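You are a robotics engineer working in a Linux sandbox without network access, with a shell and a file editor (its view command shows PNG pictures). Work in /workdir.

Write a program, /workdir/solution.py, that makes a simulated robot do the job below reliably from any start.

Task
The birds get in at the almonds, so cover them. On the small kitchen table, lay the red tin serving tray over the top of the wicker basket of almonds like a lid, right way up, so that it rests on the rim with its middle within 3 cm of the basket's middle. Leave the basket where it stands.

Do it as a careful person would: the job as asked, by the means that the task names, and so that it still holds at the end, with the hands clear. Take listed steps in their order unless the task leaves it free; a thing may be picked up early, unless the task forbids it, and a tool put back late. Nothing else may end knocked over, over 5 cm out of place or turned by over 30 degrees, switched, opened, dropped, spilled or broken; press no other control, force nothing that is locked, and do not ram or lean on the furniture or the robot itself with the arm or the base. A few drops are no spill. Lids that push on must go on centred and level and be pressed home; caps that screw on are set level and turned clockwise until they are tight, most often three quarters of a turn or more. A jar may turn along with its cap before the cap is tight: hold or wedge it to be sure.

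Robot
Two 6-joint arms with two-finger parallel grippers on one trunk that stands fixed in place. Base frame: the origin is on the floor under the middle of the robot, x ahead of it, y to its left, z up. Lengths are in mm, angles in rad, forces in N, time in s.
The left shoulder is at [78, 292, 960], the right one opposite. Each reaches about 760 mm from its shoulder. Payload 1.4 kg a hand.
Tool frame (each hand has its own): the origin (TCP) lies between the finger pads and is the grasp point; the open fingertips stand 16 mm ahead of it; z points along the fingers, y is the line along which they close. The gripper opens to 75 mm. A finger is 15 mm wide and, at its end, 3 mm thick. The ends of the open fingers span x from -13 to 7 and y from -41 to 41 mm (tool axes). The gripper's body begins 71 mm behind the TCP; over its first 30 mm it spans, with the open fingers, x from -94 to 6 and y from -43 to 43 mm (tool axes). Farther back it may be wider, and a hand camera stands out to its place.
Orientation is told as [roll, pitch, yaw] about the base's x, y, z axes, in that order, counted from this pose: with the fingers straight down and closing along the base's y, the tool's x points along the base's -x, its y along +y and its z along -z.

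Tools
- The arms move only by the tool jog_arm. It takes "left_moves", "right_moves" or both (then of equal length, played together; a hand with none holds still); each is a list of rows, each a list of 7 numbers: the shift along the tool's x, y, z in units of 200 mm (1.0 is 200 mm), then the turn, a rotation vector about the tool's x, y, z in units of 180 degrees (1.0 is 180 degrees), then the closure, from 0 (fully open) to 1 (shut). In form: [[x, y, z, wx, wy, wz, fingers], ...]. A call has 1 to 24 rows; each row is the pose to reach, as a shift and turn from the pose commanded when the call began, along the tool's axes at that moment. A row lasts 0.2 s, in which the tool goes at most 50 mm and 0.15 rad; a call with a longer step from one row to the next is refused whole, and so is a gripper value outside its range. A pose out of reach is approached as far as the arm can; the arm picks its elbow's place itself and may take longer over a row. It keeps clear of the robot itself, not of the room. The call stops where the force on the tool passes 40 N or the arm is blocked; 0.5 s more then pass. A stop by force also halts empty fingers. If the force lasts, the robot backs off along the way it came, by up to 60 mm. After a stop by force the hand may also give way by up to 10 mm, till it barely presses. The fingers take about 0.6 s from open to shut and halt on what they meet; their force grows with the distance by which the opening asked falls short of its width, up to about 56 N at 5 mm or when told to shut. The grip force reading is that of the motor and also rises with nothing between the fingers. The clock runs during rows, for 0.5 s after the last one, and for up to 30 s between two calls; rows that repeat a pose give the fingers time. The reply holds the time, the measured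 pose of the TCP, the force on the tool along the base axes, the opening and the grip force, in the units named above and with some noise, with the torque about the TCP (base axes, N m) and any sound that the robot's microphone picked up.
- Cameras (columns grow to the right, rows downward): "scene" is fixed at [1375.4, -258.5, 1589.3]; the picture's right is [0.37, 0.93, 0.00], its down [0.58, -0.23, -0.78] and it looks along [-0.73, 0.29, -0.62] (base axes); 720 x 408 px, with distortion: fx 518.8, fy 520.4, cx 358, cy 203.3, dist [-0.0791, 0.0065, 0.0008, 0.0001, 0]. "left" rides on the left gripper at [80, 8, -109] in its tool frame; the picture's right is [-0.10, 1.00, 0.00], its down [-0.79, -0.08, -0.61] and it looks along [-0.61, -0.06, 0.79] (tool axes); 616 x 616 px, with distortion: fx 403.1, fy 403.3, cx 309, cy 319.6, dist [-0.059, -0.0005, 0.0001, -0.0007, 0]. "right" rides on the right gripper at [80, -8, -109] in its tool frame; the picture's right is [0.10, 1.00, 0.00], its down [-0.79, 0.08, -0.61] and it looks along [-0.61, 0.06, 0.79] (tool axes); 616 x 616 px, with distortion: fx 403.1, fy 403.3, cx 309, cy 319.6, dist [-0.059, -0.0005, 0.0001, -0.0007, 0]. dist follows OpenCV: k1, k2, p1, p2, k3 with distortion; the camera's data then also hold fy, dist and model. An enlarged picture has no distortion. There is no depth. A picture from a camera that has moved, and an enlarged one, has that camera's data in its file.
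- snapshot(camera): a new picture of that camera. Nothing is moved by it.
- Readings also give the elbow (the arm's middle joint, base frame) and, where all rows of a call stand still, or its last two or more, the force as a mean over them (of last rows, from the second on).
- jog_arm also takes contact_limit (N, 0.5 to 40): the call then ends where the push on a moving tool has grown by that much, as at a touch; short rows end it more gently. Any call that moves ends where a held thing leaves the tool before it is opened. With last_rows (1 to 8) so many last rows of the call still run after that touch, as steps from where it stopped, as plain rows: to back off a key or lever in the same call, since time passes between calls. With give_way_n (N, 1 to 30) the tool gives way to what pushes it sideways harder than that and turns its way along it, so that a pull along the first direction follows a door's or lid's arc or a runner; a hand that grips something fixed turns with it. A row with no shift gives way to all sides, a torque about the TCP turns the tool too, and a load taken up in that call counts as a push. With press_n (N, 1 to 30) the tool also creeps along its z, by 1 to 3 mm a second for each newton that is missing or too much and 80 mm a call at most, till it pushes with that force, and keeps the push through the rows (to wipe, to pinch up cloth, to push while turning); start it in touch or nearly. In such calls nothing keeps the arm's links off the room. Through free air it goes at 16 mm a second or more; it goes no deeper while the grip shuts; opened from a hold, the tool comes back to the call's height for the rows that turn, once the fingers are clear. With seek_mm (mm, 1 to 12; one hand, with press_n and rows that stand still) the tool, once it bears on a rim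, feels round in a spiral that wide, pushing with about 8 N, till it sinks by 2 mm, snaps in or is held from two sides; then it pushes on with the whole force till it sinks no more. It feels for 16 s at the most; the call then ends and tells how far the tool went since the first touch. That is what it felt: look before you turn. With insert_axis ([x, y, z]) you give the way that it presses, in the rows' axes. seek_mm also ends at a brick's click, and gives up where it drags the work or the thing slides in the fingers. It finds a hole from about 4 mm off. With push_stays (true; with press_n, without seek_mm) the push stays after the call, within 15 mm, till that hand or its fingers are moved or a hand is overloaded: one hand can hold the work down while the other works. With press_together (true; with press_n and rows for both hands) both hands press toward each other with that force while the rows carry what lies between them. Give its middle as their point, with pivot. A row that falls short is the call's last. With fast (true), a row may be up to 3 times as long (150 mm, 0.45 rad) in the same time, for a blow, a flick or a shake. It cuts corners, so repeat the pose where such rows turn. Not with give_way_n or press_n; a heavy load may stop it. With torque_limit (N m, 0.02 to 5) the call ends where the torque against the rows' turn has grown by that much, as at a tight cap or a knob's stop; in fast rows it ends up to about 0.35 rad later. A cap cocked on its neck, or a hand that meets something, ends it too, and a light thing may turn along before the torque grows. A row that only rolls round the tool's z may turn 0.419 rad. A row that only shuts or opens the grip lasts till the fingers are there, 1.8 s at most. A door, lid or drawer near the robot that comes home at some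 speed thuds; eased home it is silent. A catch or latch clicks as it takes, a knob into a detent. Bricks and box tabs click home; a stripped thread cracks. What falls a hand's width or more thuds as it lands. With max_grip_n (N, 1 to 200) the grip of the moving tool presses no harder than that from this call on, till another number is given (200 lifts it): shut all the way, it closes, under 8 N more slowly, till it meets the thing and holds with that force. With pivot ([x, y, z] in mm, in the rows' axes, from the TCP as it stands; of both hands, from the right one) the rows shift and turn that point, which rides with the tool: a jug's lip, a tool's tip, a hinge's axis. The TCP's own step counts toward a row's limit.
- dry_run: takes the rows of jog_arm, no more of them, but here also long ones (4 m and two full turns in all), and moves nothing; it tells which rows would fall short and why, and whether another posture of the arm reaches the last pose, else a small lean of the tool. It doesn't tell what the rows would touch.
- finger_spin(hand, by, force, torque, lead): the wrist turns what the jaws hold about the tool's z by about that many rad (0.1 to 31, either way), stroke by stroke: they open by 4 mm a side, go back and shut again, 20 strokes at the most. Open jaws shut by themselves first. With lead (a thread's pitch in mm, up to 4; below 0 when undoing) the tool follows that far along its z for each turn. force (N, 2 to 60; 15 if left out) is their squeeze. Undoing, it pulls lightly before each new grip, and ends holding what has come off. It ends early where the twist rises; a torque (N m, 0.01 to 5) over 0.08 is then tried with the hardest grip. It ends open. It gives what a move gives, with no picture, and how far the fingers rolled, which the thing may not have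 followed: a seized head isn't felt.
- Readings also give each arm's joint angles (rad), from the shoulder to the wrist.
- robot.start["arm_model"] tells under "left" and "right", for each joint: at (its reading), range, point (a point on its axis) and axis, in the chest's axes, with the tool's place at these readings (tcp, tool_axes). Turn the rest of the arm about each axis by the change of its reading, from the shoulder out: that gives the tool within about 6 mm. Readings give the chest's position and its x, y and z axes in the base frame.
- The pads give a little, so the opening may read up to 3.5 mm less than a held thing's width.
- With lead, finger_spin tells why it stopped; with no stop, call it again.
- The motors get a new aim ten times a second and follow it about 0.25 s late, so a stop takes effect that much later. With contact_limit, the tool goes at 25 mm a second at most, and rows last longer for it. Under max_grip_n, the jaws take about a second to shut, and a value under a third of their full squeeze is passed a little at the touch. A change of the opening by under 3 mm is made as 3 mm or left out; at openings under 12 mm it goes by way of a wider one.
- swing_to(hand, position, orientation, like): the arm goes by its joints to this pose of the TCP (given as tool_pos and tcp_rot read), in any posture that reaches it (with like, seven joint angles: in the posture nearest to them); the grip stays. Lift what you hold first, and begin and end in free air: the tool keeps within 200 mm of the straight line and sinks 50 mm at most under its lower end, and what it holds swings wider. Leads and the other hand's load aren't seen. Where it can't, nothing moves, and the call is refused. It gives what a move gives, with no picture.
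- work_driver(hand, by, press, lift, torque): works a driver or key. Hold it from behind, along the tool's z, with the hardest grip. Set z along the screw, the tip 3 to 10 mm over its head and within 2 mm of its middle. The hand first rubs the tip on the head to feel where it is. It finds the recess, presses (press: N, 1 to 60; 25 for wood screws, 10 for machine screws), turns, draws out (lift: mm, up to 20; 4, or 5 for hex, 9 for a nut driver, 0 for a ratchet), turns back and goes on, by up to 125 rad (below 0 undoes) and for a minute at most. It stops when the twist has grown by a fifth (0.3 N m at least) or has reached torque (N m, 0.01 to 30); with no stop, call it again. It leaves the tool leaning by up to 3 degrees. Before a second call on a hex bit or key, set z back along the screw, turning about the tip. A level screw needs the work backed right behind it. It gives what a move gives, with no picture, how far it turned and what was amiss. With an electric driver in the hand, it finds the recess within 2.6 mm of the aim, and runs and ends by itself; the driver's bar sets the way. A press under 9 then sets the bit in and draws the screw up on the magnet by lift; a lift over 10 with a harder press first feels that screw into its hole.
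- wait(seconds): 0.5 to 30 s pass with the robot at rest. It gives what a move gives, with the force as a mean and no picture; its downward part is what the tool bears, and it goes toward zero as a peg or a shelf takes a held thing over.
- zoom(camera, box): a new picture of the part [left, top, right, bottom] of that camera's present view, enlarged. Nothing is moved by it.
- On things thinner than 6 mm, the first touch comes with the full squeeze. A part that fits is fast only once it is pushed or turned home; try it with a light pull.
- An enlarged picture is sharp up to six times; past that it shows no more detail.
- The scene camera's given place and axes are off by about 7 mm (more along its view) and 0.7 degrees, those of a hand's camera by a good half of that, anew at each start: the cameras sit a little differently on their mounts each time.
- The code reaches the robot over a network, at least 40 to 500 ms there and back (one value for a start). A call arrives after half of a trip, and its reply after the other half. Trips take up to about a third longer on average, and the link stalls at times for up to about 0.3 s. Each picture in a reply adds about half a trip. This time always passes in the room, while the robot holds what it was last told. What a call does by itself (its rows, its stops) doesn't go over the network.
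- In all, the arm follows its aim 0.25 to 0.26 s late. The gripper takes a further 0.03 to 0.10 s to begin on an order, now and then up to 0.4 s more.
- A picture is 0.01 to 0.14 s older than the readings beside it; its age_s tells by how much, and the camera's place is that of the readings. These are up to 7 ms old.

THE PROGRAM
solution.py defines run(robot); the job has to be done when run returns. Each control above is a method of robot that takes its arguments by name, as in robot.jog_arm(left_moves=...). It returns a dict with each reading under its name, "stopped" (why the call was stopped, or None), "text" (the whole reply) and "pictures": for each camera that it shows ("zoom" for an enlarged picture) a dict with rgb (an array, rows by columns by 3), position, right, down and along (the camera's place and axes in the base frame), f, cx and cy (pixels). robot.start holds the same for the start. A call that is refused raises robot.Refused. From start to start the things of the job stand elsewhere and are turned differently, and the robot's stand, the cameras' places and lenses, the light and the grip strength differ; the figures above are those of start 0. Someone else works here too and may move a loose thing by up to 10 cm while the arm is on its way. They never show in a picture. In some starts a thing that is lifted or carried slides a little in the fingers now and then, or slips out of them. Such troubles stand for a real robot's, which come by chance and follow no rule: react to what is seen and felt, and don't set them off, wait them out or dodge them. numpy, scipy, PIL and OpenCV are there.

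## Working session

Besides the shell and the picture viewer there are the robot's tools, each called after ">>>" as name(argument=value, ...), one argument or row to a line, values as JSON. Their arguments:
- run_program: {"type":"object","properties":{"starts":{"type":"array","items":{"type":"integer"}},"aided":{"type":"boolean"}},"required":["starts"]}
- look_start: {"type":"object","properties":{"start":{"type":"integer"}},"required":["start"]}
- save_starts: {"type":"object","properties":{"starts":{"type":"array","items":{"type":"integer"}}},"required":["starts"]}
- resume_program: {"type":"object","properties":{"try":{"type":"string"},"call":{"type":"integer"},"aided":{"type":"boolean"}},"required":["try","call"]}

Start 0 reads:
t: 0.0
left_tool_pos: [283.4, 178.3, 992.5]
left_tcp_rot: [0.005, -0.005, -0.002]
left_contact_force: [0.6, 0.0, -0.4]
left_ft_torque: [0.0, 0.01, 0.0]
left_opening: 75.0
left_grasp_force: 0.1
left_joint angles: [0.431, 0.08, 0.0, 1.691, 1.367, 1.578, 0.429]
left_elbow: [97.1, 283.1, 1223.3]
right_tool_pos: [266.9, -52.2, 973.2]
right_tcp_rot: [-0.014, 0.005, 0.0]
right_contact_force: [-0.3, 0.2, 0.1]
right_ft_torque: [-0.03, -0.01, -0.02]
right_opening: 75.0
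right_grasp_force: 0.1
right_joint angles: [0.782, 0.323, 0.0, 1.477, 1.356, 1.576, 0.782]
right_elbow: [134.1, -227.0, 1209.8]
chest position: [-0.0, -0.1, 959.9]
chest axes: [[1.0, -0.0002, 0.0], [0.0002, 1.0, 0.0], [0.0, 0.0, 1.0]]
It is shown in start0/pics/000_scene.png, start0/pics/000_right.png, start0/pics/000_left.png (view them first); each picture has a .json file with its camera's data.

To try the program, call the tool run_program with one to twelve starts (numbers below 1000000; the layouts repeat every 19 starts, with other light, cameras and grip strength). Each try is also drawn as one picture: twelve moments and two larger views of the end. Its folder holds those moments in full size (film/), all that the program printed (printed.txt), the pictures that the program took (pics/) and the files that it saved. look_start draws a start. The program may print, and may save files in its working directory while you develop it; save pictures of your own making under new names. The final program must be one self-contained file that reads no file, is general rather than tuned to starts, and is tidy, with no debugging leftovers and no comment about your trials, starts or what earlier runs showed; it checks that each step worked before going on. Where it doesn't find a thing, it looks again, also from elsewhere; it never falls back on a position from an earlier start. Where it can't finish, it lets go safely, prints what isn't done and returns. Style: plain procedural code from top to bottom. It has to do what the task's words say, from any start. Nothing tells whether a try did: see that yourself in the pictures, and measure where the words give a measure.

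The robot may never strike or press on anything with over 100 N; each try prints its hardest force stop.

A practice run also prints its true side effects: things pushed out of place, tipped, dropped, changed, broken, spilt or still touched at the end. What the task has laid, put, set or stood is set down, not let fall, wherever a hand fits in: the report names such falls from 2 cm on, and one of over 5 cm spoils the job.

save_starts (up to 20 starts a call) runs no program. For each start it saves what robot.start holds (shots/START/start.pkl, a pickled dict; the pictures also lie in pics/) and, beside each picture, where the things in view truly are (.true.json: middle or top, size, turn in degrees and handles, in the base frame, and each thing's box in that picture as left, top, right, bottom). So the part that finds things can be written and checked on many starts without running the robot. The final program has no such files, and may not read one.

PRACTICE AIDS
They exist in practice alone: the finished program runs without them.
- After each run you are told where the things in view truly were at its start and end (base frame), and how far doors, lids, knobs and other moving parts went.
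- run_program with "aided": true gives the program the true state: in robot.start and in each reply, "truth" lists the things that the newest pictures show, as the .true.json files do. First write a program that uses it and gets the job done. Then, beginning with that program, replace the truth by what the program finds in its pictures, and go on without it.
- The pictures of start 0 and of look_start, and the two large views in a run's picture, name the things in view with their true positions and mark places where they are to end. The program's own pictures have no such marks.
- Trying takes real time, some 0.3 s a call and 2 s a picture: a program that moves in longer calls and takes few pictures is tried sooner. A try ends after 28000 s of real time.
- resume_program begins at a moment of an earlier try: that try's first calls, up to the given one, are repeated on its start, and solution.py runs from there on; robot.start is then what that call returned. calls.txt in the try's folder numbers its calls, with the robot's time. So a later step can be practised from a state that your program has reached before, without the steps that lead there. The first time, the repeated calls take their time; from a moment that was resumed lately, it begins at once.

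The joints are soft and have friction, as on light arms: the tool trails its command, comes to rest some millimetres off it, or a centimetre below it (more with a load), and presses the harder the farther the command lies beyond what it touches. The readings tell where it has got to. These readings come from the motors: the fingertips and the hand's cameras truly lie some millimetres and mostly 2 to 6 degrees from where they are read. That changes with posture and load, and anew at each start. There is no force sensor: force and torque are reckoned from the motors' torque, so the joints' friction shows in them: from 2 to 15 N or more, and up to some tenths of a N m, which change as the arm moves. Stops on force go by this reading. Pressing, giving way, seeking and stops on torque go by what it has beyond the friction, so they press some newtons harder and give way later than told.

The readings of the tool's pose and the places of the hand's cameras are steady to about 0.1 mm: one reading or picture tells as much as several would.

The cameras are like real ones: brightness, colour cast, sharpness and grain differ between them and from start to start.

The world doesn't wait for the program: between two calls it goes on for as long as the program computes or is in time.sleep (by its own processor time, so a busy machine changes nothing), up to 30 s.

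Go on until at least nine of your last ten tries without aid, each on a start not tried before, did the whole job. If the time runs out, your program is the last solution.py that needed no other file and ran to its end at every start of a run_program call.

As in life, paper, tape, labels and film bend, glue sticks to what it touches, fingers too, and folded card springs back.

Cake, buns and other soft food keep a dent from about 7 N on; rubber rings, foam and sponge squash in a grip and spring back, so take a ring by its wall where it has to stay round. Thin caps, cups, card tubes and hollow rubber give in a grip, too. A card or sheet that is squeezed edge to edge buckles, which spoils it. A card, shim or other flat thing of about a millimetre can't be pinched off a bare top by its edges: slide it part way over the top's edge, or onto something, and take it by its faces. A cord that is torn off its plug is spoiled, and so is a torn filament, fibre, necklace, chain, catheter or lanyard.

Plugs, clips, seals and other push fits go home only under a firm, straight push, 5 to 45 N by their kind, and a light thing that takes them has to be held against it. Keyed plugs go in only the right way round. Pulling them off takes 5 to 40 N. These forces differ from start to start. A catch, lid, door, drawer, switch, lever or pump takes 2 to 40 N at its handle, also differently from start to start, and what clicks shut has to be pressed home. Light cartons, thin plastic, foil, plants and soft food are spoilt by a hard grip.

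```bash
cd /workdir; ls -laR . | head -50; cat start0/pics/*.json; nproc; free -g; python3 -V; pip list 2>/dev/null
```

```text
.:
total 16
drwxr-xr-x  4 agent agent 4096 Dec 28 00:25 .
drwxr-xr-x 22 root  root  4096 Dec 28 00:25 ..
drwxr-xr-x  2 agent agent 4096 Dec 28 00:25 pics
drwxr-xr-x  3 agent agent 4096 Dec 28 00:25 start0

./pics:
total 8
drwxr-xr-x 2 agent agent 4096 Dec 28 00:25 .
drwxr-xr-x 4 agent agent 4096 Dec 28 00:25 ..

./start0:
total 12
drwxr-xr-x 3 agent agent 4096 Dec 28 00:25 .
drwxr-xr-x 4 agent agent 4096 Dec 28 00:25 ..
drwxr-xr-x 2 agent agent 4096 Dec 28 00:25 pics

./start0/pics:
total 1296
drwxr-xr-x 2 agent agent   4096 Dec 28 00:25 .
drwxr-xr-x 3 agent agent   4096 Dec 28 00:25 ..
-rw-r--r-- 1 agent agent    276 Jan  1  1970 000_left.json
-rw-r--r-- 1 agent agent 479822 Jan  1  1970 000_left.png
-rw-r--r-- 1 agent agent    275 Jan  1  1970 000_right.json
-rw-r--r-- 1 agent agent 443367 Jan  1  1970 000_right.png
-rw-r--r-- 1 agent agent    272 Jan  1  1970 000_scene.json
-rw-r--r-- 1 agent agent 375961 Jan  1  1970 000_scene.png
{"position": [202.5, 186.3, 1102.6], "right": [0.0977, 0.9952, 0.0059], "down": [0.7835, -0.0806, 0.6161], "along": [0.6136, -0.0555, -0.7877], "f": 403.1, "cx": 309.0, "cy": 319.6, "fy": 403.3, "dist": [-0.059, -0.0005, 0.0001, -0.0007, 0], "model": "radial", "age_s": 0.023}{"position": [188.3, -57.7, 1082.2], "right": [-0.0978, 0.9951, -0.0129], "down": [0.7906, 0.0856, 0.6064], "along": [0.6045, 0.049, -0.7951], "f": 403.1, "cx": 309.0, "cy": 319.6, "fy": 403.3, "dist": [-0.059, -0.0005, 0.0001, -0.0007, 0], "model": "radial", "age_s": 0.054}{"position": [1375.4, -258.5, 1589.3], "right": [0.37, 0.929, 0.0], "down": [0.5783, -0.2303, -0.7827], "along": [-0.7271, 0.2896, -0.6225], "f": 518.8, "cx": 358.0, "cy":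 203.3, "fy": 520.4, "dist": [-0.0791, 0.0065, 0.0008, 0.0001, 0], "model": "radial", "age_s": 0.037}2
               total        used        free      shared  buff/cache   available
Mem:               3           0           3           0           0           3
Swap:              0           0           0
Python 3.13.15
```

View /workdir/start0/pics/000_scene.png

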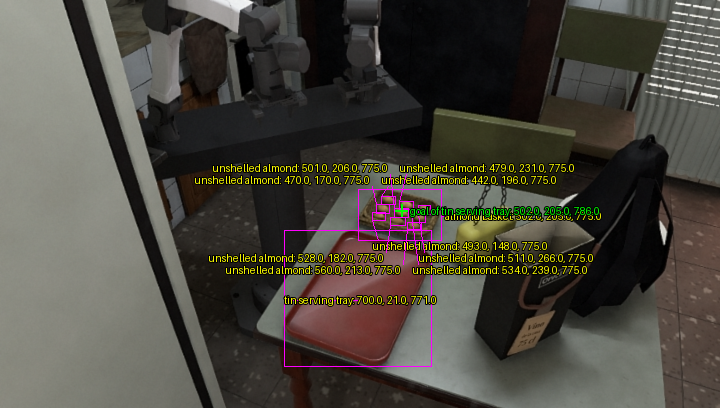

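View /workdir/start0/pics/000_right.png

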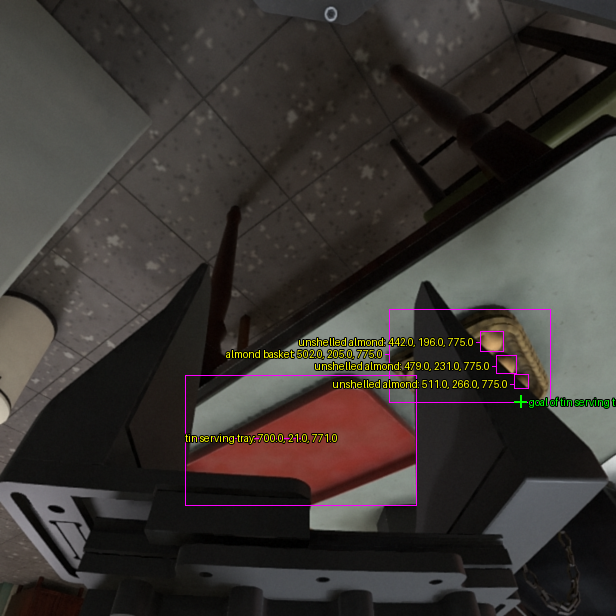

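View /workdir/start0/pics/000_left.png

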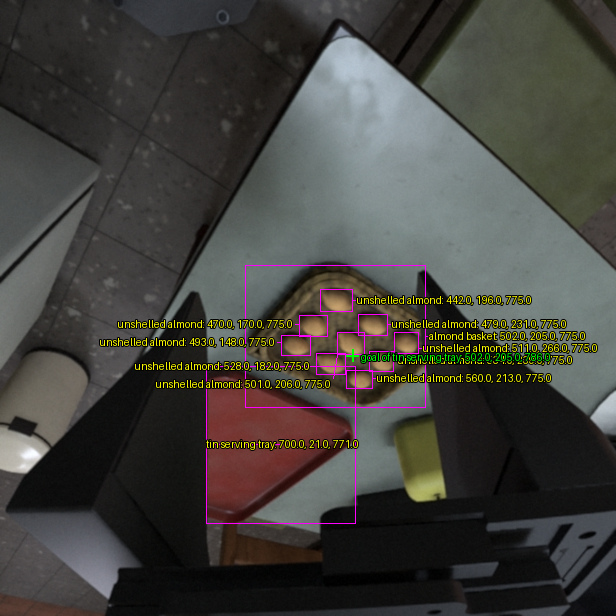

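>>> save_starts(
  starts=[0,1,2,3,4,5,6,7,8,9,10,11,12,13,14,15,16,17,18],
)

```text
shots/0: start.pkl, pics/000_scene.true.json, pics/000_right.true.json, pics/000_left.true.json
shots/1: start.pkl, pics/000_scene.true.json, pics/000_right.true.json, pics/000_left.true.json
shots/2: start.pkl, pics/000_scene.true.json, pics/000_right.true.json, pics/000_left.true.json
shots/3: start.pkl, pics/000_scene.true.json, pics/000_right.true.json, pics/000_left.true.json
shots/4: start.pkl, pics/000_scene.true.json, pics/000_right.true.json, pics/000_left.true.json
shots/5: start.pkl, pics/000_scene.true.json, pics/000_right.true.json, pics/000_left.true.json
shots/6: start.pkl, pics/000_scene.true.json, pics/000_right.true.json, pics/000_left.true.json
shots/7: start.pkl, pics/000_scene.true.json, pics/000_right.true.json, pics/000_left.true.json
shots/8: start.pkl, pics/000_scene.true.json, pics/000_right.true.json, pics/000_left.true.json
shots/9: start.pkl, pics/000_scene.true.json, pics/000_right.true.json, pics/000_left.true.json
shots/10: start.pkl, pics/000_scene.true.json, pics/000_right.true.json, pics/000_left.true.json
shots/11: start.pkl, pics/000_scene.true.json, pics/000_right.true.json, pics/000_left.true.json
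shots/12: start.pkl, pics/000_scene.true.json, pics/000_right.true.json, pics/000_left.true.json
shots/13: start.pkl, pics/000_scene.true.json, pics/000_right.true.json, pics/000_left.true.json
shots/14: start.pkl, pics/000_scene.true.json, pics/000_right.true.json, pics/000_left.true.json
shots/15: start.pkl, pics/000_scene.true.json, pics/000_right.true.json, pics/000_left.true.json
shots/16: start.pkl, pics/000_scene.true.json, pics/000_right.true.json, pics/000_left.true.json
shots/17: start.pkl, pics/000_scene.true.json, pics/000_right.true.json, pics/000_left.true.json
shots/18: start.pkl, pics/000_scene.true.json, pics/000_right.true.json, pics/000_left.true.json
```

```bash
cd /workdir; ls shots/0 shots/0/pics; cat shots/0/pics/000_scene.true.json; python3 -c "
import pickle
s=pickle.load(open('shots/0/start.pkl','rb'))
for k,v in s.items():
    if k=='pictures':
        for c,p in v.items(): print(c,{a:(b if a!='rgb' else b.shape) for a,b in p.items()})
    else: print(k,v)
"; python3 -c "
import numpy, scipy, cv2, PIL; print(numpy.__version__, scipy.__version__, cv2.__version__, PIL.__version__)
import matplotlib"
```

```text
shots/0:
pics
start.pkl

shots/0/pics:
000_left.json
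000_left.png
000_left.true.json
000_right.json
000_right.png
000_right.true.json
000_scene.json
000_scene.png
000_scene.true.json
{"time_s": 0.0, "things": [{"name": "tin serving tray", "centre": [700.0, 21.0, 771.0], "size": [320.0, 220.0, 22.0], "yaw": 135.0, "tilt": 0, "foot_top_z": [760.0, 782.0], "box": [284, 230, 431, 366]}, {"name": "almond basket", "centre": [502.0, 205.0, 775.0], "size": [170.0, 130.0, 30.0], "yaw": 45.0, "tilt": 0, "foot_top_z": [760.0, 790.0], "box": [358, 189, 441, 240]}, {"name": "unshelled almond", "centre": [442.0, 196.0, 775.0], "size": [39.0, 24.0, 16.0], "yaw": 45.0, "tilt": 0, "foot_top_z": [767.0, 783.0], "box": [381, 196, 395, 204]}, {"name": "unshelled almond", "centre": [470.0, 170.0, 775.0], "size": [36.0, 24.0, 16.0], "yaw": 43.0, "tilt": 0, "foot_top_z": [767.0, 783.0], "box": [376, 204, 389, 213]}, {"name": "unshelled almond", "centre": [479.0, 231.0, 775.0], "size": [36.0, 24.0, 16.0], "yaw": 49.0, "tilt": 0, "foot_top_z": [767.0, 783.0], "box": [399, 201, 413, 209]}, {"name": "unshelled almond", "centre": [493.0, 148.0, 775.0], "size": [35.0, 24.0, 16.0], "yaw": 49.0, "tilt": 0, "foot_top_z": [767.0, 783.0], "box": [372, 212, 385, 220]}, {"name": "unshelled almond", "centre": [501.0, 206.0, 775.0], "size": [39.0, 24.0, 16.0], "yaw": 35.0, "tilt": 0, "foot_top_z": [767.0, 783.0], "box": [394, 208, 408, 217]}, {"name": "unshelled almond", "centre": [511.0, 266.0, 775.0], "size": [34.0, 24.0, 16.0], "yaw": 37.0, "tilt": 0, "foot_top_z": [767.0, 783.0], "box": [418, 205, 430, 214]}, {"name": "unshelled almond", "centre": [528.0, 182.0, 775.0], "size": [39.0, 24.0, 16.0], "yaw": 49.0, "tilt": 0, "foot_top_z": [767.0, 783.0], "box": [390, 217, 405, 225]}, {"name": "unshelled almond", "centre": [534.0, 239.0, 775.0], "size": [35.0,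 24.0, 16.0], "yaw": 37.0, "tilt": 0, "foot_top_z": [767.0, 783.0], "box": [412, 213, 425, 222]}, {"name": "unshelled almond", "centre": [560.0, 213.0, 775.0], "size": [34.0, 24.0, 16.0], "yaw": 54.0, "tilt": 0, "foot_top_z": [767.0, 783.0], "box": [407, 222, 421, 229]}]}stopped None
text t: 0.0
left_tool_pos: [283.4, 178.3, 992.5]
left_tcp_rot: [0.005, -0.005, -0.002]
left_contact_force: [0.6, 0.0, -0.4]
left_ft_torque: [0.0, 0.01, 0.0]
left_opening: 75.0
left_grasp_force: 0.1
left_joint angles: [0.431, 0.08, 0.0, 1.691, 1.367, 1.578, 0.429]
left_elbow: [97.1, 283.1, 1223.3]
right_tool_pos: [266.9, -52.2, 973.2]
right_tcp_rot: [-0.014, 0.005, 0.0]
right_contact_force: [-0.3, 0.2, 0.1]
right_ft_torque: [-0.03, -0.01, -0.02]
right_opening: 75.0
right_grasp_force: 0.1
right_joint angles: [0.782, 0.323, 0.0, 1.477, 1.356, 1.576, 0.782]
right_elbow: [134.1, -227.0, 1209.8]
chest position: [-0.0, -0.1, 959.9]
chest axes: [[1.0, -0.0002, 0.0], [0.0002, 1.0, 0.0], [0.0, 0.0, 1.0]]
t 0.0
left_tool_pos [283.4, 178.3, 992.5]
left_tcp_rot [0.005, -0.005, -0.002]
left_contact_force [0.6, 0.0, -0.4]
left_ft_torque [0.0, 0.01, 0.0]
left_opening 75.0
left_grasp_force 0.1
left_joint angles [0.431, 0.08, 0.0, 1.691, 1.367, 1.578, 0.429]
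left_elbow [97.1, 283.1, 1223.3]
right_tool_pos [266.9, -52.2, 973.2]
right_tcp_rot [-0.014, 0.005, 0.0]
right_contact_force [-0.3, 0.2, 0.1]
right_ft_torque [-0.03, -0.01, -0.02]
right_opening 75.0
right_grasp_force 0.1
right_joint angles [0.782, 0.323, 0.0, 1.477, 1.356, 1.576, 0.782]
right_elbow [134.1, -227.0, 1209.8]
chest position [-0.0, -0.1, 959.9]
chest axes [[1.0, -0.0002, 0.0], [0.0002, 1.0, 0.0], [0.0, 0.0, 1.0]]
scene {'position': array([1375.4, -258.5, 1589.3]), 'right': array([0.37 , 0.929, 0.   ]), 'down': array([ 0.5783, -0.2303, -0.7827]), 'along': array([-0.7271,  0.2896, -0.6225]), 'f': 518.8, 'cx': 358.0, 'cy': 203.3, 'fy': 520.4, 'dist': array([-0.0791,  0.0065,  0.0008,  0.0001,  0.    ]), 'model': 'radial', 'age_s': 0.037, 'rgb': (408, 720, 3)}
right {'position': array([ 188.3,  -57.7, 1082.2]), 'right': array([-0.0978,  0.9951, -0.0129]), 'down': array([0.7906, 0.0856, 0.6064]), 'along': array([ 0.6045,  0.049 , -0.7951]), 'f': 403.1, 'cx': 309.0, 'cy': 319.6, 'fy': 403.3, 'dist': array([-0.059 , -0.0005,  0.0001, -0.0007,  0.    ]), 'model': 'radial', 'age_s': 0.054, 'rgb': (616, 616, 3)}
left {'position': array([ 202.5,  186.3, 1102.6]), 'right': array([0.0977, 0.9952, 0.0059]), 'down': array([ 0.7835, -0.0806,  0.6161]), 'along': array([ 0.6136, -0.0555, -0.7877]), 'f': 403.1, 'cx': 309.0, 'cy': 319.6, 'fy': 403.3, 'dist': array([-0.059 , -0.0005,  0.0001, -0.0007,  0.    ]), 'model': 'radial', 'age_s': 0.023, 'rgb': (616, 616, 3)}
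arm_model {'left': {'at': [0.43057, 0.08046, 0.0, 1.69122, 1.36729, 1.57848, 0.42987], 'range': [[-2.58309, 3.01942], [-1.53589, 2.05949], [0.0, 0.0], [0.03491, 3.05433], [-1.53589, 1.53589], [0.03491, 3.10669], [-2.05949, 2.05949]], 'point': [[60.0, 300.0, -40.9], [78.2, 291.6, 0.0], [78.2, 291.6, 0.0], [97.4, 282.8, 263.1], [326.5, 177.6, 273.1], [362.6, 161.0, 199.2], [326.9, 177.7, 163.8]], 'axis': [[0.0, 0.0, -1.0], [0.4174, 0.9087, 0.0], [0.0, 0.0, 0.0], [0.4174, 0.9087, 0.0], [0.4174, 0.9087, 0.0], [0.9087, -0.4174, 0.0026], [-0.0056, -0.0058, 1.0]], 'slides': [False, False, False, False, False, False, False], 'tcp': [283.6, 178.5, 32.5], 'tool_axes': [[-1.0, 0.0007, -0.0056], [0.0006, 1.0, 0.0058], [0.0056, 0.0058, -1.0]]}, 'right': {'at': [0.78173, 0.32323, 0.0, 1.4762, 1.35542, 1.57621, 0.78191], 'range': [[-2.58309, 3.01942], [-1.53589, 2.05949], [0.0, 0.0], [0.03491, 3.05433], [-1.53589, 1.53589], [0.03491, 3.10669], [-2.05949, 2.05949]], 'point': [[60.0, -300.0, -40.9], [74.2, -285.9, 0.0], [74.2, -285.9, 0.0], [133.7, -226.8, 250.3], [312.7, -49.1, 253.2], [340.0, -22.0, 178.7], [311.8, -50.3, 143.9]], 'axis': [[0.0, 0.0, 1.0], [-0.7046, 0.7096, 0.0], [0.0, 0.0, 0.0], [-0.7046, 0.7096, 0.0], [-0.7046, 0.7096, 0.0], [-0.7096, -0.7045, 0.0133], [-0.0056, -0.0132, -0.9999]], 'slides': [False, False, False, False, False, False, False], 'tcp': [267.1, -52.0, 13.2], 'tool_axes': [[-1.0, 0.0001, 0.0056], [0.0, 0.9999, -0.0132], [-0.0056, -0.0132, -0.9999]]}}
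2.3.5 1.16.1 4.12.0 12.3.0Traceback (most recent call last):
  File "<string>", line 3, in <module>
    import matplotlib
ModuleNotFoundError: No module named 'matplotlib'
```

```bash
cd /workdir; cat > summ.py <<'E'
import json,pickle,sys,numpy as np
from PIL import Image
for i in map(int,sys.argv[1:]):
    t=json.load(open(f'shots/{i}/pics/000_scene.true.json'))['things']
    s=pickle.load(open(f'shots/{i}/start.pkl','rb'))
    print(i,[(x['name'][:6],x['centre'],x['size'],x['yaw']) for x in t if 'unsh' not in x['name']],len(t),s['pictures']['scene']['position'],s['left_tool_pos'],s['right_tool_pos'],s['chest position'])
E
python3 summ.py $(seq 0 18); python3 -c "
from PIL import Image
for k in range(0,19,6):
    W=Image.new('RGB',(1440,408*3))
    for j,i in enumerate(range(k,min(k+6,19))):
        W.paste(Image.open(f'shots/{i}/pics/000_scene.png'),((j%2)*720,(j//2)*408))
    W.save(f'm{k}.png')
"
```

```text
0 [('tin se', [700.0, 21.0, 771.0], [320.0, 220.0, 22.0], 135.0), ('almond', [502.0, 205.0, 775.0], [170.0, 130.0, 30.0], 45.0)] 11 [1375.4 -258.5 1589.3] [283.4, 178.3, 992.5] [266.9, -52.2, 973.2] [-0.0, -0.1, 959.9]
1 [('tin se', [434.0, -474.0, 771.0], [320.0, 220.0, 22.0], 90.0), ('almond', [450.0, -210.0, 775.0], [170.0, 130.0, 30.0], 0.0), ('yellow', [665.0, -250.0, 868.0], [150.0, 55.0, 216.0], 55.0)] 12 [ 151.1 -907.2 1411.5] [267.8, -43.5, 972.2] [299.9, -386.3, 1020.0] [0.1, 0.0, 960.1]
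2 [('tin se', [608.0, -31.0, 771.0], [320.0, 220.0, 22.0], 135.0), ('almond', [431.0, 205.0, 775.0], [170.0, 130.0, 30.0], 45.0), ('yellow', [612.0, 329.0, 868.0], [150.0, 55.0, 216.0], 100.0)] 12 [1004.9  179.8 1443.2] [363.4, 254.2, 945.9] [257.5, -87.2, 1004.4] [0.0, 0.0, 960.1]
3 [('tin se', [614.0, -47.0, 771.0], [320.0, 220.0, 22.0], 135.0), ('almond', [431.0, 205.0, 775.0], [170.0, 130.0, 30.0], 45.0), ('yellow', [612.0, 329.0, 868.0], [150.0, 55.0, 216.0], 100.0)] 12 [1036.9 -238.4 1402.8] [280.9, 177.2, 1010.3] [268.7, -46.0, 948.0] [-0.2, 0.0, 960.0]
4 [('tin se', [605.0, -65.0, 771.0], [320.0, 220.0, 22.0], 135.0), ('almond', [431.0, 205.0, 775.0], [170.0, 130.0, 30.0], 45.0), ('yellow', [612.0, 329.0, 868.0], [150.0, 55.0, 216.0], 100.0)] 12 [ 963.6 -253.  1490.3] [325.3, 222.9, 946.4] [268.6, -52.6, 1003.8] [0.0, -0.1, 960.1]
5 [('tin se', [684.0, 12.0, 771.0], [320.0, 220.0, 22.0], 135.0), ('almond', [467.0, 240.0, 775.0], [170.0, 130.0, 30.0], 45.0), ('yellow', [647.0, 364.0, 868.0], [150.0, 55.0, 216.0], 100.0)] 12 [ 922.1  485.7 1412.7] [333.3, 212.9, 969.4] [319.8, -93.2, 967.1] [0.1, -0.0, 960.0]
6 [('tin se', [682.0, 109.0, 771.0], [320.0, 220.0, 22.0], 135.0), ('almond', [502.0, 276.0, 775.0], [170.0, 130.0, 30.0], 45.0), ('yellow', [682.0, 399.0, 868.0], [150.0, 55.0, 216.0], 100.0)] 12 [1048.  -289.4 1297.4] [355.0, 342.8, 947.1] [269.6, -49.0, 988.3] [0.1, 0.1, 959.9]
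7 [('tin se', [650.0, -28.0, 771.0], [320.0, 220.0, 22.0], 135.0), ('almond', [467.0, 240.0, 775.0], [170.0, 130.0, 30.0], 45.0), ('yellow', [647.0, 364.0, 868.0], [150.0, 55.0, 216.0], 100.0)] 12 [ 184.7  974.4 1483.9] [342.9, 193.3, 971.7] [317.2, -102.1, 947.5] [0.0, 0.2, 959.9]
8 [('tin se', [660.0, 57.0, 771.0], [320.0, 220.0, 22.0], 135.0), ('almond', [467.0, 240.0, 775.0], [170.0, 130.0, 30.0], 45.0), ('yellow', [647.0, 364.0, 868.0], [150.0, 55.0, 216.0], 100.0)] 12 [1365.   108.  1621.6] [312.7, 239.2, 987.1] [324.0, -79.3, 947.9] [-0.1, 0.2, 960.0]
9 [('tin se', [669.0, 7.0, 771.0], [320.0, 220.0, 22.0], 135.0), ('almond', [431.0, 205.0, 775.0], [170.0, 130.0, 30.0], 45.0), ('yellow', [612.0, 329.0, 868.0], [150.0, 55.0, 216.0], 100.0)] 12 [1041.4   97.9 1506.3] [314.9, 234.9, 1025.0] [324.9, -72.1, 947.0] [0.1, 0.1, 960.1]
10 [('tin se', [613.0, 13.0, 771.0], [320.0, 220.0, 22.0], 135.0), ('almond', [467.0, 240.0, 775.0], [170.0, 130.0, 30.0], 45.0), ('yellow', [647.0, 364.0, 868.0], [150.0, 55.0, 216.0], 100.0)] 12 [1718.5 -442.1 1661. ] [318.4, 272.5, 984.5] [325.6, -71.4, 947.9] [-0.1, 0.0, 960.2]
11 [('tin se', [642.0, 39.0, 771.0], [320.0, 220.0, 22.0], 135.0), ('almond', [502.0, 276.0, 775.0], [170.0, 130.0, 30.0], 45.0), ('yellow', [682.0, 399.0, 868.0], [150.0, 55.0, 216.0], 100.0)] 12 [ 948.  -463.9 1312. ] [320.2, 231.2, 990.2] [270.7, -28.8, 947.5] [-0.1, -0.1, 959.9]
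12 [('tin se', [682.0, 32.0, 771.0], [320.0, 220.0, 22.0], 135.0), ('almond', [502.0, 205.0, 775.0], [170.0, 130.0, 30.0], 45.0), ('yellow', [682.0, 329.0, 868.0], [150.0, 55.0, 216.0], 100.0)] 12 [1348.5  175.6 1651.7] [304.4, 251.5, 1020.3] [269.9, -45.9, 946.6] [0.1, 0.0, 959.9]
13 [('tin se', [598.0, -51.0, 771.0], [320.0, 220.0, 22.0], 135.0), ('almond', [431.0, 205.0, 775.0], [170.0, 130.0, 30.0], 45.0), ('yellow', [612.0, 329.0, 868.0], [150.0, 55.0, 216.0], 100.0)] 12 [1124.  -152.4 1338.3] [337.2, 254.0, 985.1] [326.0, -67.2, 947.3] [-0.1, -0.1, 960.1]
14 [('tin se', [614.0, 34.0, 771.0], [320.0, 220.0, 22.0], 135.0), ('almond', [431.0, 205.0, 775.0], [170.0, 130.0, 30.0], 45.0), ('yellow', [612.0, 329.0, 868.0], [150.0, 55.0, 216.0], 100.0)] 12 [1062.7  178.5 1385.9] [298.5, 260.1, 1008.7] [269.4, -37.5, 947.2] [0.1, 0.0, 960.1]
15 [('tin se', [641.0, 32.0, 771.0], [320.0, 220.0, 22.0], 135.0), ('almond', [467.0, 240.0, 775.0], [170.0, 130.0, 30.0], 45.0), ('yellow', [647.0, 364.0, 868.0], [150.0, 55.0, 216.0], 100.0)] 12 [ 921.1  150.6 1559.1] [310.2, 245.5, 1002.1] [265.6, -54.5, 946.6] [-0.0, -0.1, 960.0]
16 [('tin se', [712.0, 70.0, 771.0], [320.0, 220.0, 22.0], 135.0), ('almond', [537.0, 240.0, 775.0], [170.0, 130.0, 30.0], 45.0)] 11 [ 988.5 -121.2 1518.2] [315.6, 235.7, 1021.9] [267.5, -49.1, 947.1] [-0.1, 0.1, 959.9]
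17 [('tin se', [619.0, 30.0, 771.0], [320.0, 220.0, 22.0], 135.0), ('almond', [467.0, 240.0, 775.0], [170.0, 130.0, 30.0], 45.0), ('yellow', [647.0, 364.0, 868.0], [150.0, 55.0, 216.0], 100.0)] 12 [1078.6 -156.6 1363.1] [332.4, 271.9, 972.7] [323.8, -79.3, 947.3] [-0.1, -0.1, 960.1]
18 [('tin se', [624.0, 50.0, 771.0], [320.0, 220.0, 22.0], 135.0), ('almond', [502.0, 276.0, 775.0], [170.0, 130.0, 30.0], 45.0)] 11 [ 883.9 -298.2 1501.4] [308.9, 244.7, 1024.7] [271.6, -21.3, 947.4] [-0.1, 0.1, 960.0]
```

View /workdir/m0.png

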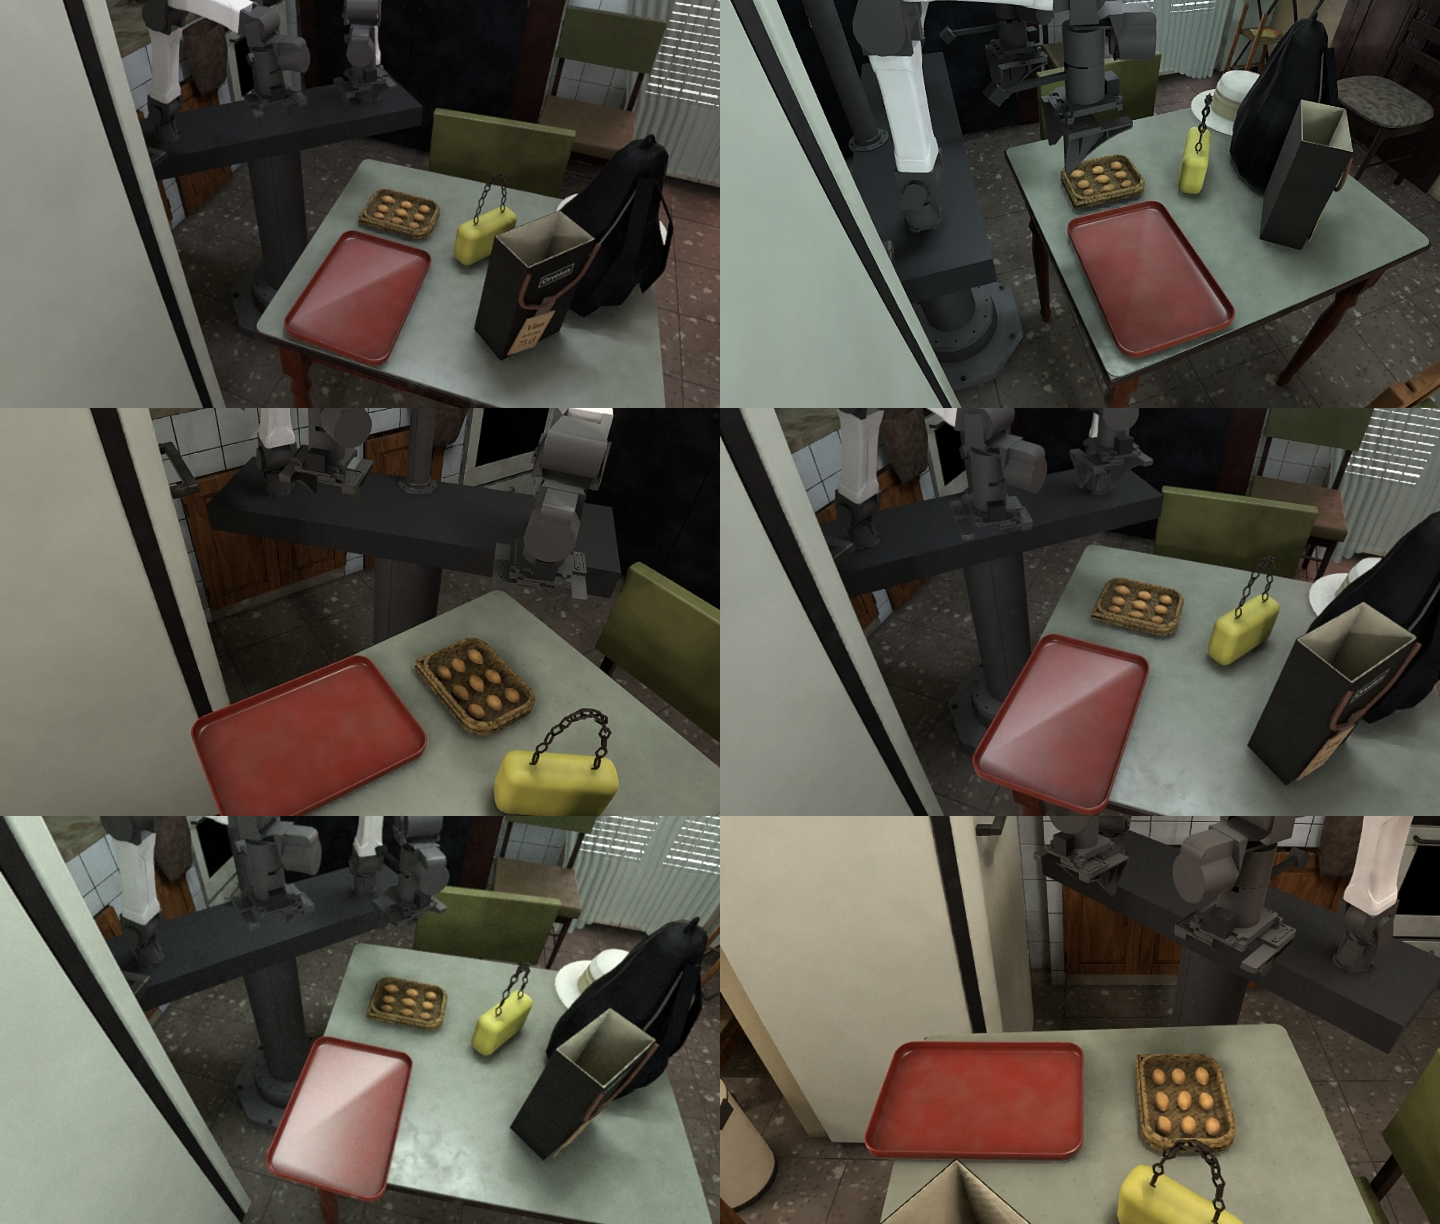

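View /workdir/m6.png

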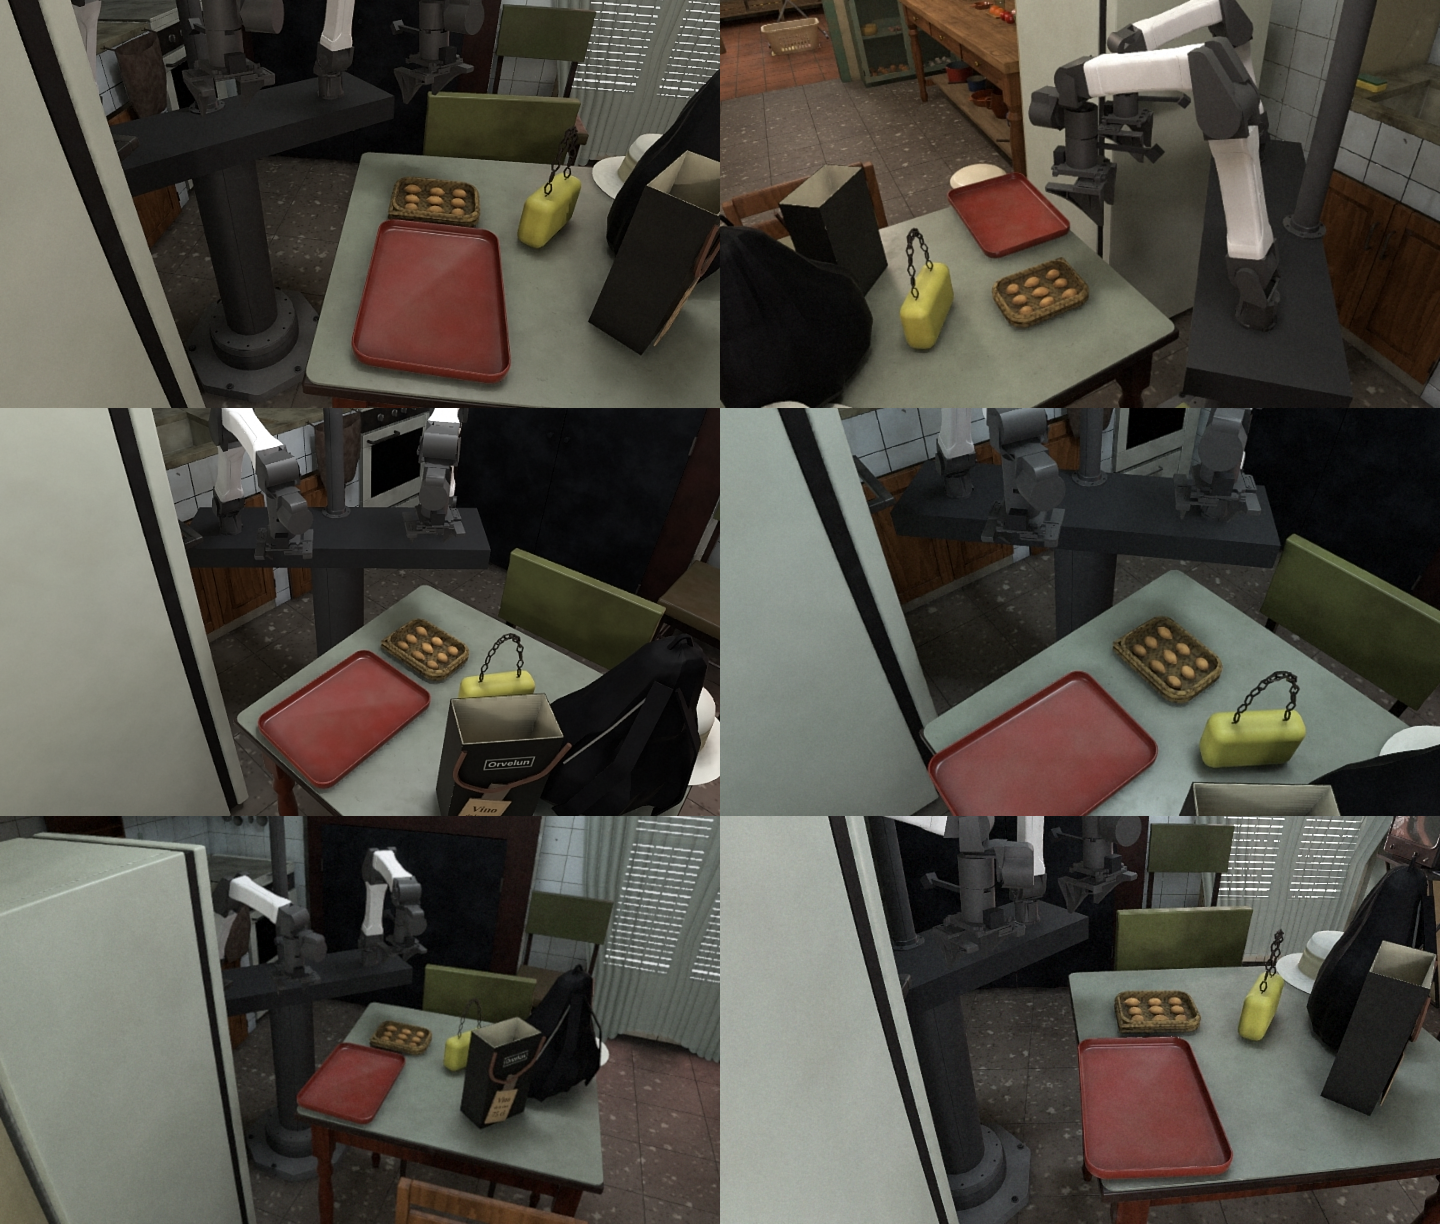

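View /workdir/m12.png

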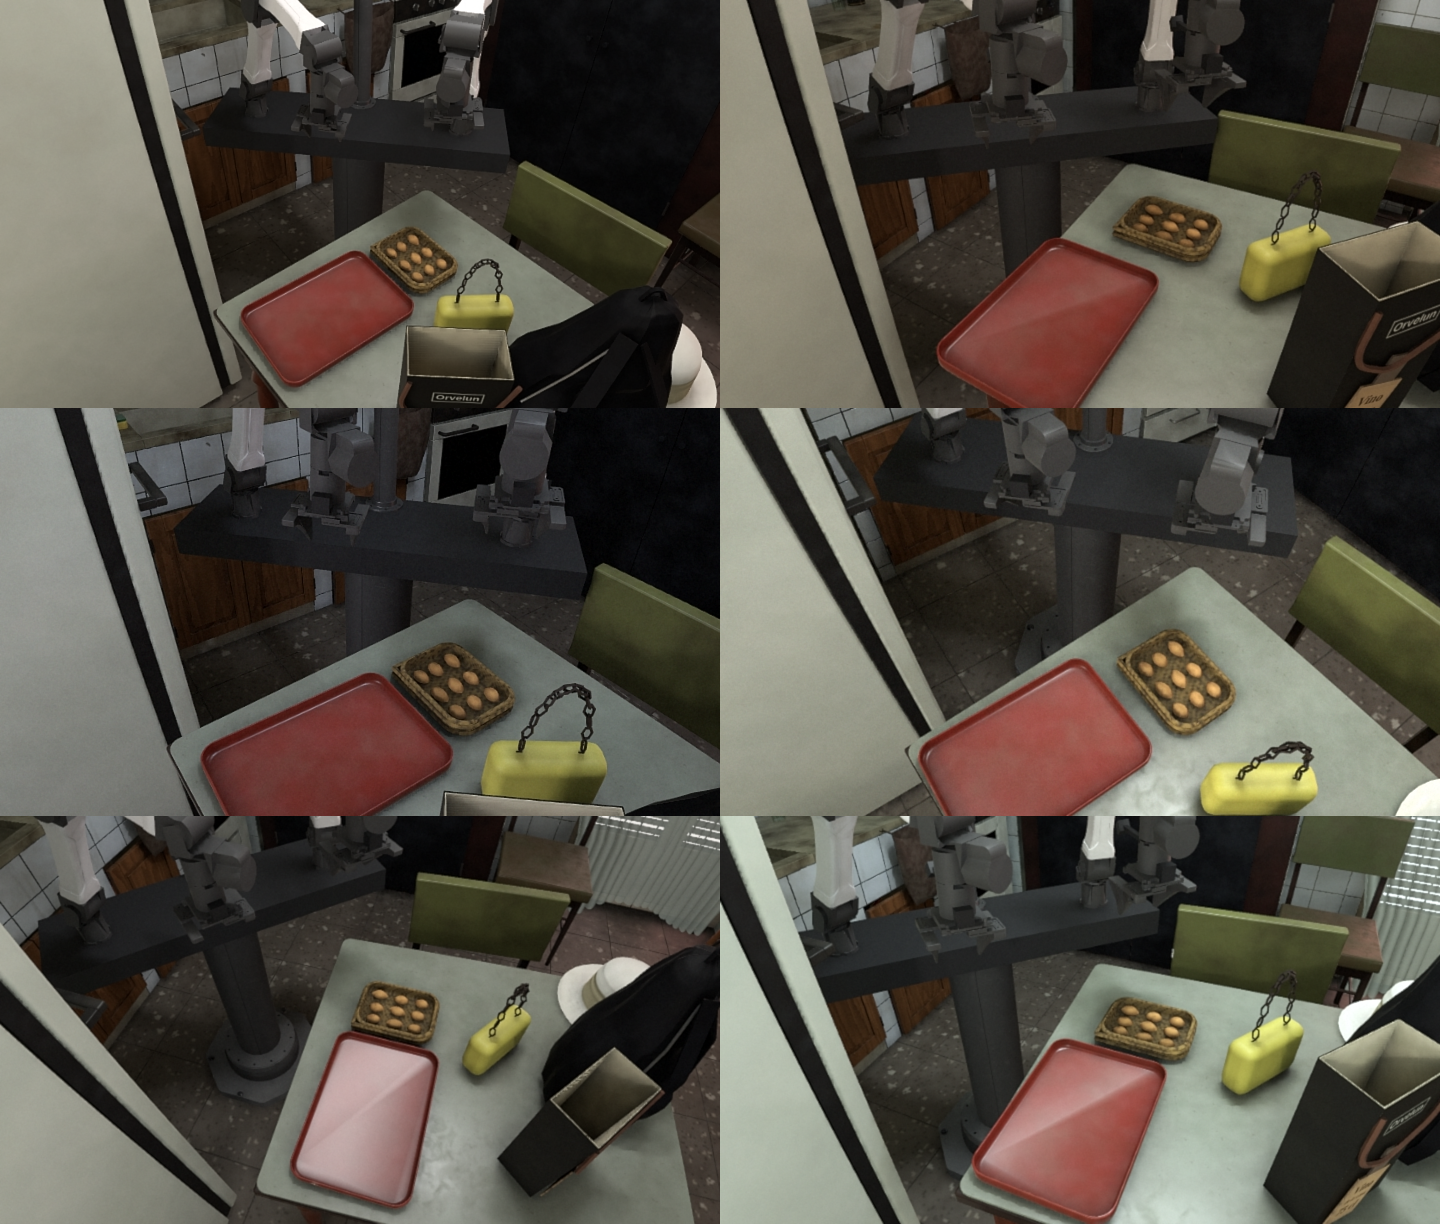

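```bash
cd /workdir; python3 -c "
from PIL import Image
W=Image.new('RGB',(4*400,3*400))
for j,i in enumerate([1,2,4,7,9,16]):
    for k,c in enumerate(['right','left']):
        W.paste(Image.open(f'shots/{i}/pics/000_{c}.png').resize((400,400)),(((j%2)*2+k)*400,(j//2)*400))
W.save('h.png')
"
cat > kin.py <<'E'
import numpy as np, pickle, json
from scipy.spatial.transform import Rotation as Rot
from scipy.optimize import least_squares
def fk(m,q,chest=np.array([0,0,960.])):
    R=np.eye(3); t=np.zeros(3); pts=[]
    for a,p,at,qi in zip(m['axis'],m['point'],m['at'],q):
        a=np.array(a);p=np.array(p)
        pts.append(R@p+t+chest)
        if not a.any(): continue
        Q=Rot.from_rotvec(a/np.linalg.norm(a)*(qi-at)).as_matrix()
        t=t+R@(p-Q@p); R=R@Q
    return R@np.array(m['tcp'])+t+chest, R@np.array(m['tool_axes']).T, pts
def ik(m,p,R,q0=None):
    idx=[0,1,3,4,5,6]; rg=np.array(m['range'])[idx]
    q0=np.array(m['at'] if q0 is None else q0)[idx]
    def full(x):
        q=np.zeros(7); q[idx]=x; return q
    def f(x):
        P,Q,_=fk(m,full(x)); return np.r_[P-p,200*Rot.from_matrix(Q@R.T).as_rotvec()]
    r=least_squares(f,np.clip(q0,rg[:,0]+1e-3,rg[:,1]-1e-3),bounds=(rg[:,0],rg[:,1]))
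    return full(r.x),np.linalg.norm(r.fun)
R0=np.diag([-1.,1,-1])
def rz(d): return Rot.from_euler('z',d,degrees=True).as_matrix()
def rx(d): return Rot.from_euler('x',d,degrees=True).as_matrix()
def ry(d): return Rot.from_euler('y',d,degrees=True).as_matrix()
if __name__=='__main__':
  np.set_printoptions(precision=2,suppress=True,linewidth=200)
  for i in range(19):
    s=pickle.load(open(f'shots/{i}/start.pkl','rb')); T=json.load(open(f'shots/{i}/pics/000_scene.true.json'))['things']
    c=np.array(T[0]['centre']); b=np.array(T[1]['centre']); yaw=T[0]['yaw']
    u=rz(yaw-90)[:,0]
    out=[]
    for hand,turn in (('right',-90),('right',90),('left',-90)):
        m=s['arm_model'][hand]
        res=[]
        for P in (c-105*u+[0,0,5],b-105*u+[0,0,50]):
            best=None
            for tilt in range(0,60,5):
              for side in (0,-15,15,-30,30):
                R=rz(yaw-90)@ry(-tilt)@rx(side)@rz(turn)@R0
                q,e=ik(m,P,R)
                if e<1 : best=(tilt,side);break
              if best: break
            res.append(best)
        out.append((hand,turn,res))
    print(i,out)
E
time python3 kin.py
```

```text
0 [('right', -90, [(15, -30), (10, 0)]), ('right', 90, [(15, -15), (10, 15)]), ('left', -90, [None, (0, 0)])]
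1 [('right', -90, [(0, 0), (0, 0)]), ('right', 90, [(0, 0), (0, 0)]), ('left', -90, [None, (0, -30)])]
2 [('right', -90, [(0, 0), (0, 0)]), ('right', 90, [(0, 0), (0, 15)]), ('left', -90, [None, (0, 0)])]
3 [('right', -90, [(0, 0), (0, 0)]), ('right', 90, [(0, 0), (0, 15)]), ('left', -90, [None, (0, 0)])]
4 [('right', -90, [(0, 0), (0, 0)]), ('right', 90, [(0, 0), (0, 15)]), ('left', -90, [None, (0, 0)])]
5 [('right', -90, [(10, -30), (10, 0)]), ('right', 90, [(10, -15), (10, 30)]), ('left', -90, [None, (0, 0)])]
6 [('right', -90, [(25, -30), (25, 0)]), ('right', 90, [(25, 0), (25, 15)]), ('left', -90, [(0, -30), (0, 0)])]
7 [('right', -90, [(0, -30), (10, 0)]), ('right', 90, [(0, -15), (10, 30)]), ('left', -90, [None, (0, 0)])]
8 [('right', -90, [(15, -15), (10, 0)]), ('right', 90, [(10, -30), (10, 30)]), ('left', -90, [(0, -30), (0, 0)])]
9 [('right', -90, [(10, -30), (0, 0)]), ('right', 90, [(5, -15), (0, 15)]), ('left', -90, [None, (0, 0)])]
10 [('right', -90, [(0, -15), (10, 0)]), ('right', 90, [(0, 0), (10, 30)]), ('left', -90, [(0, -30), (0, 0)])]
11 [('right', -90, [(5, -30), (25, 0)]), ('right', 90, [(5, -15), (25, 15)]), ('left', -90, [(0, -30), (0, 0)])]
12 [('right', -90, [(15, -30), (10, 0)]), ('right', 90, [(10, -30), (10, 15)]), ('left', -90, [(45, -30), (0, 0)])]
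13 [('right', -90, [(0, 0), (0, 0)]), ('right', 90, [(0, 0), (0, 15)]), ('left', -90, [None, (0, 0)])]
14 [('right', -90, [(0, -30), (0, 0)]), ('right', 90, [(0, 0), (0, 15)]), ('left', -90, [(0, -30), (0, 0)])]
15 [('right', -90, [(5, -30), (10, 0)]), ('right', 90, [(5, -15), (10, 30)]), ('left', -90, [(0, -30), (0, 0)])]
16 [('right', -90, [(25, -30), (25, 0)]), ('right', 90, [(25, -15), (25, 0)]), ('left', -90, [(40, -30), (0, 0)])]
17 [('right', -90, [(0, -30), (10, 0)]), ('right', 90, [(0, -15), (10, 30)]), ('left', -90, [(0, -30), (0, 0)])]
18 [('right', -90, [(5, -30), (25, 0)]), ('right', 90, [(5, 0), (25, 15)]), ('left', -90, [(0, -30), (0, 0)])]
real	0m35.836s
user	0m35.780s
sys	0m0.128s
```

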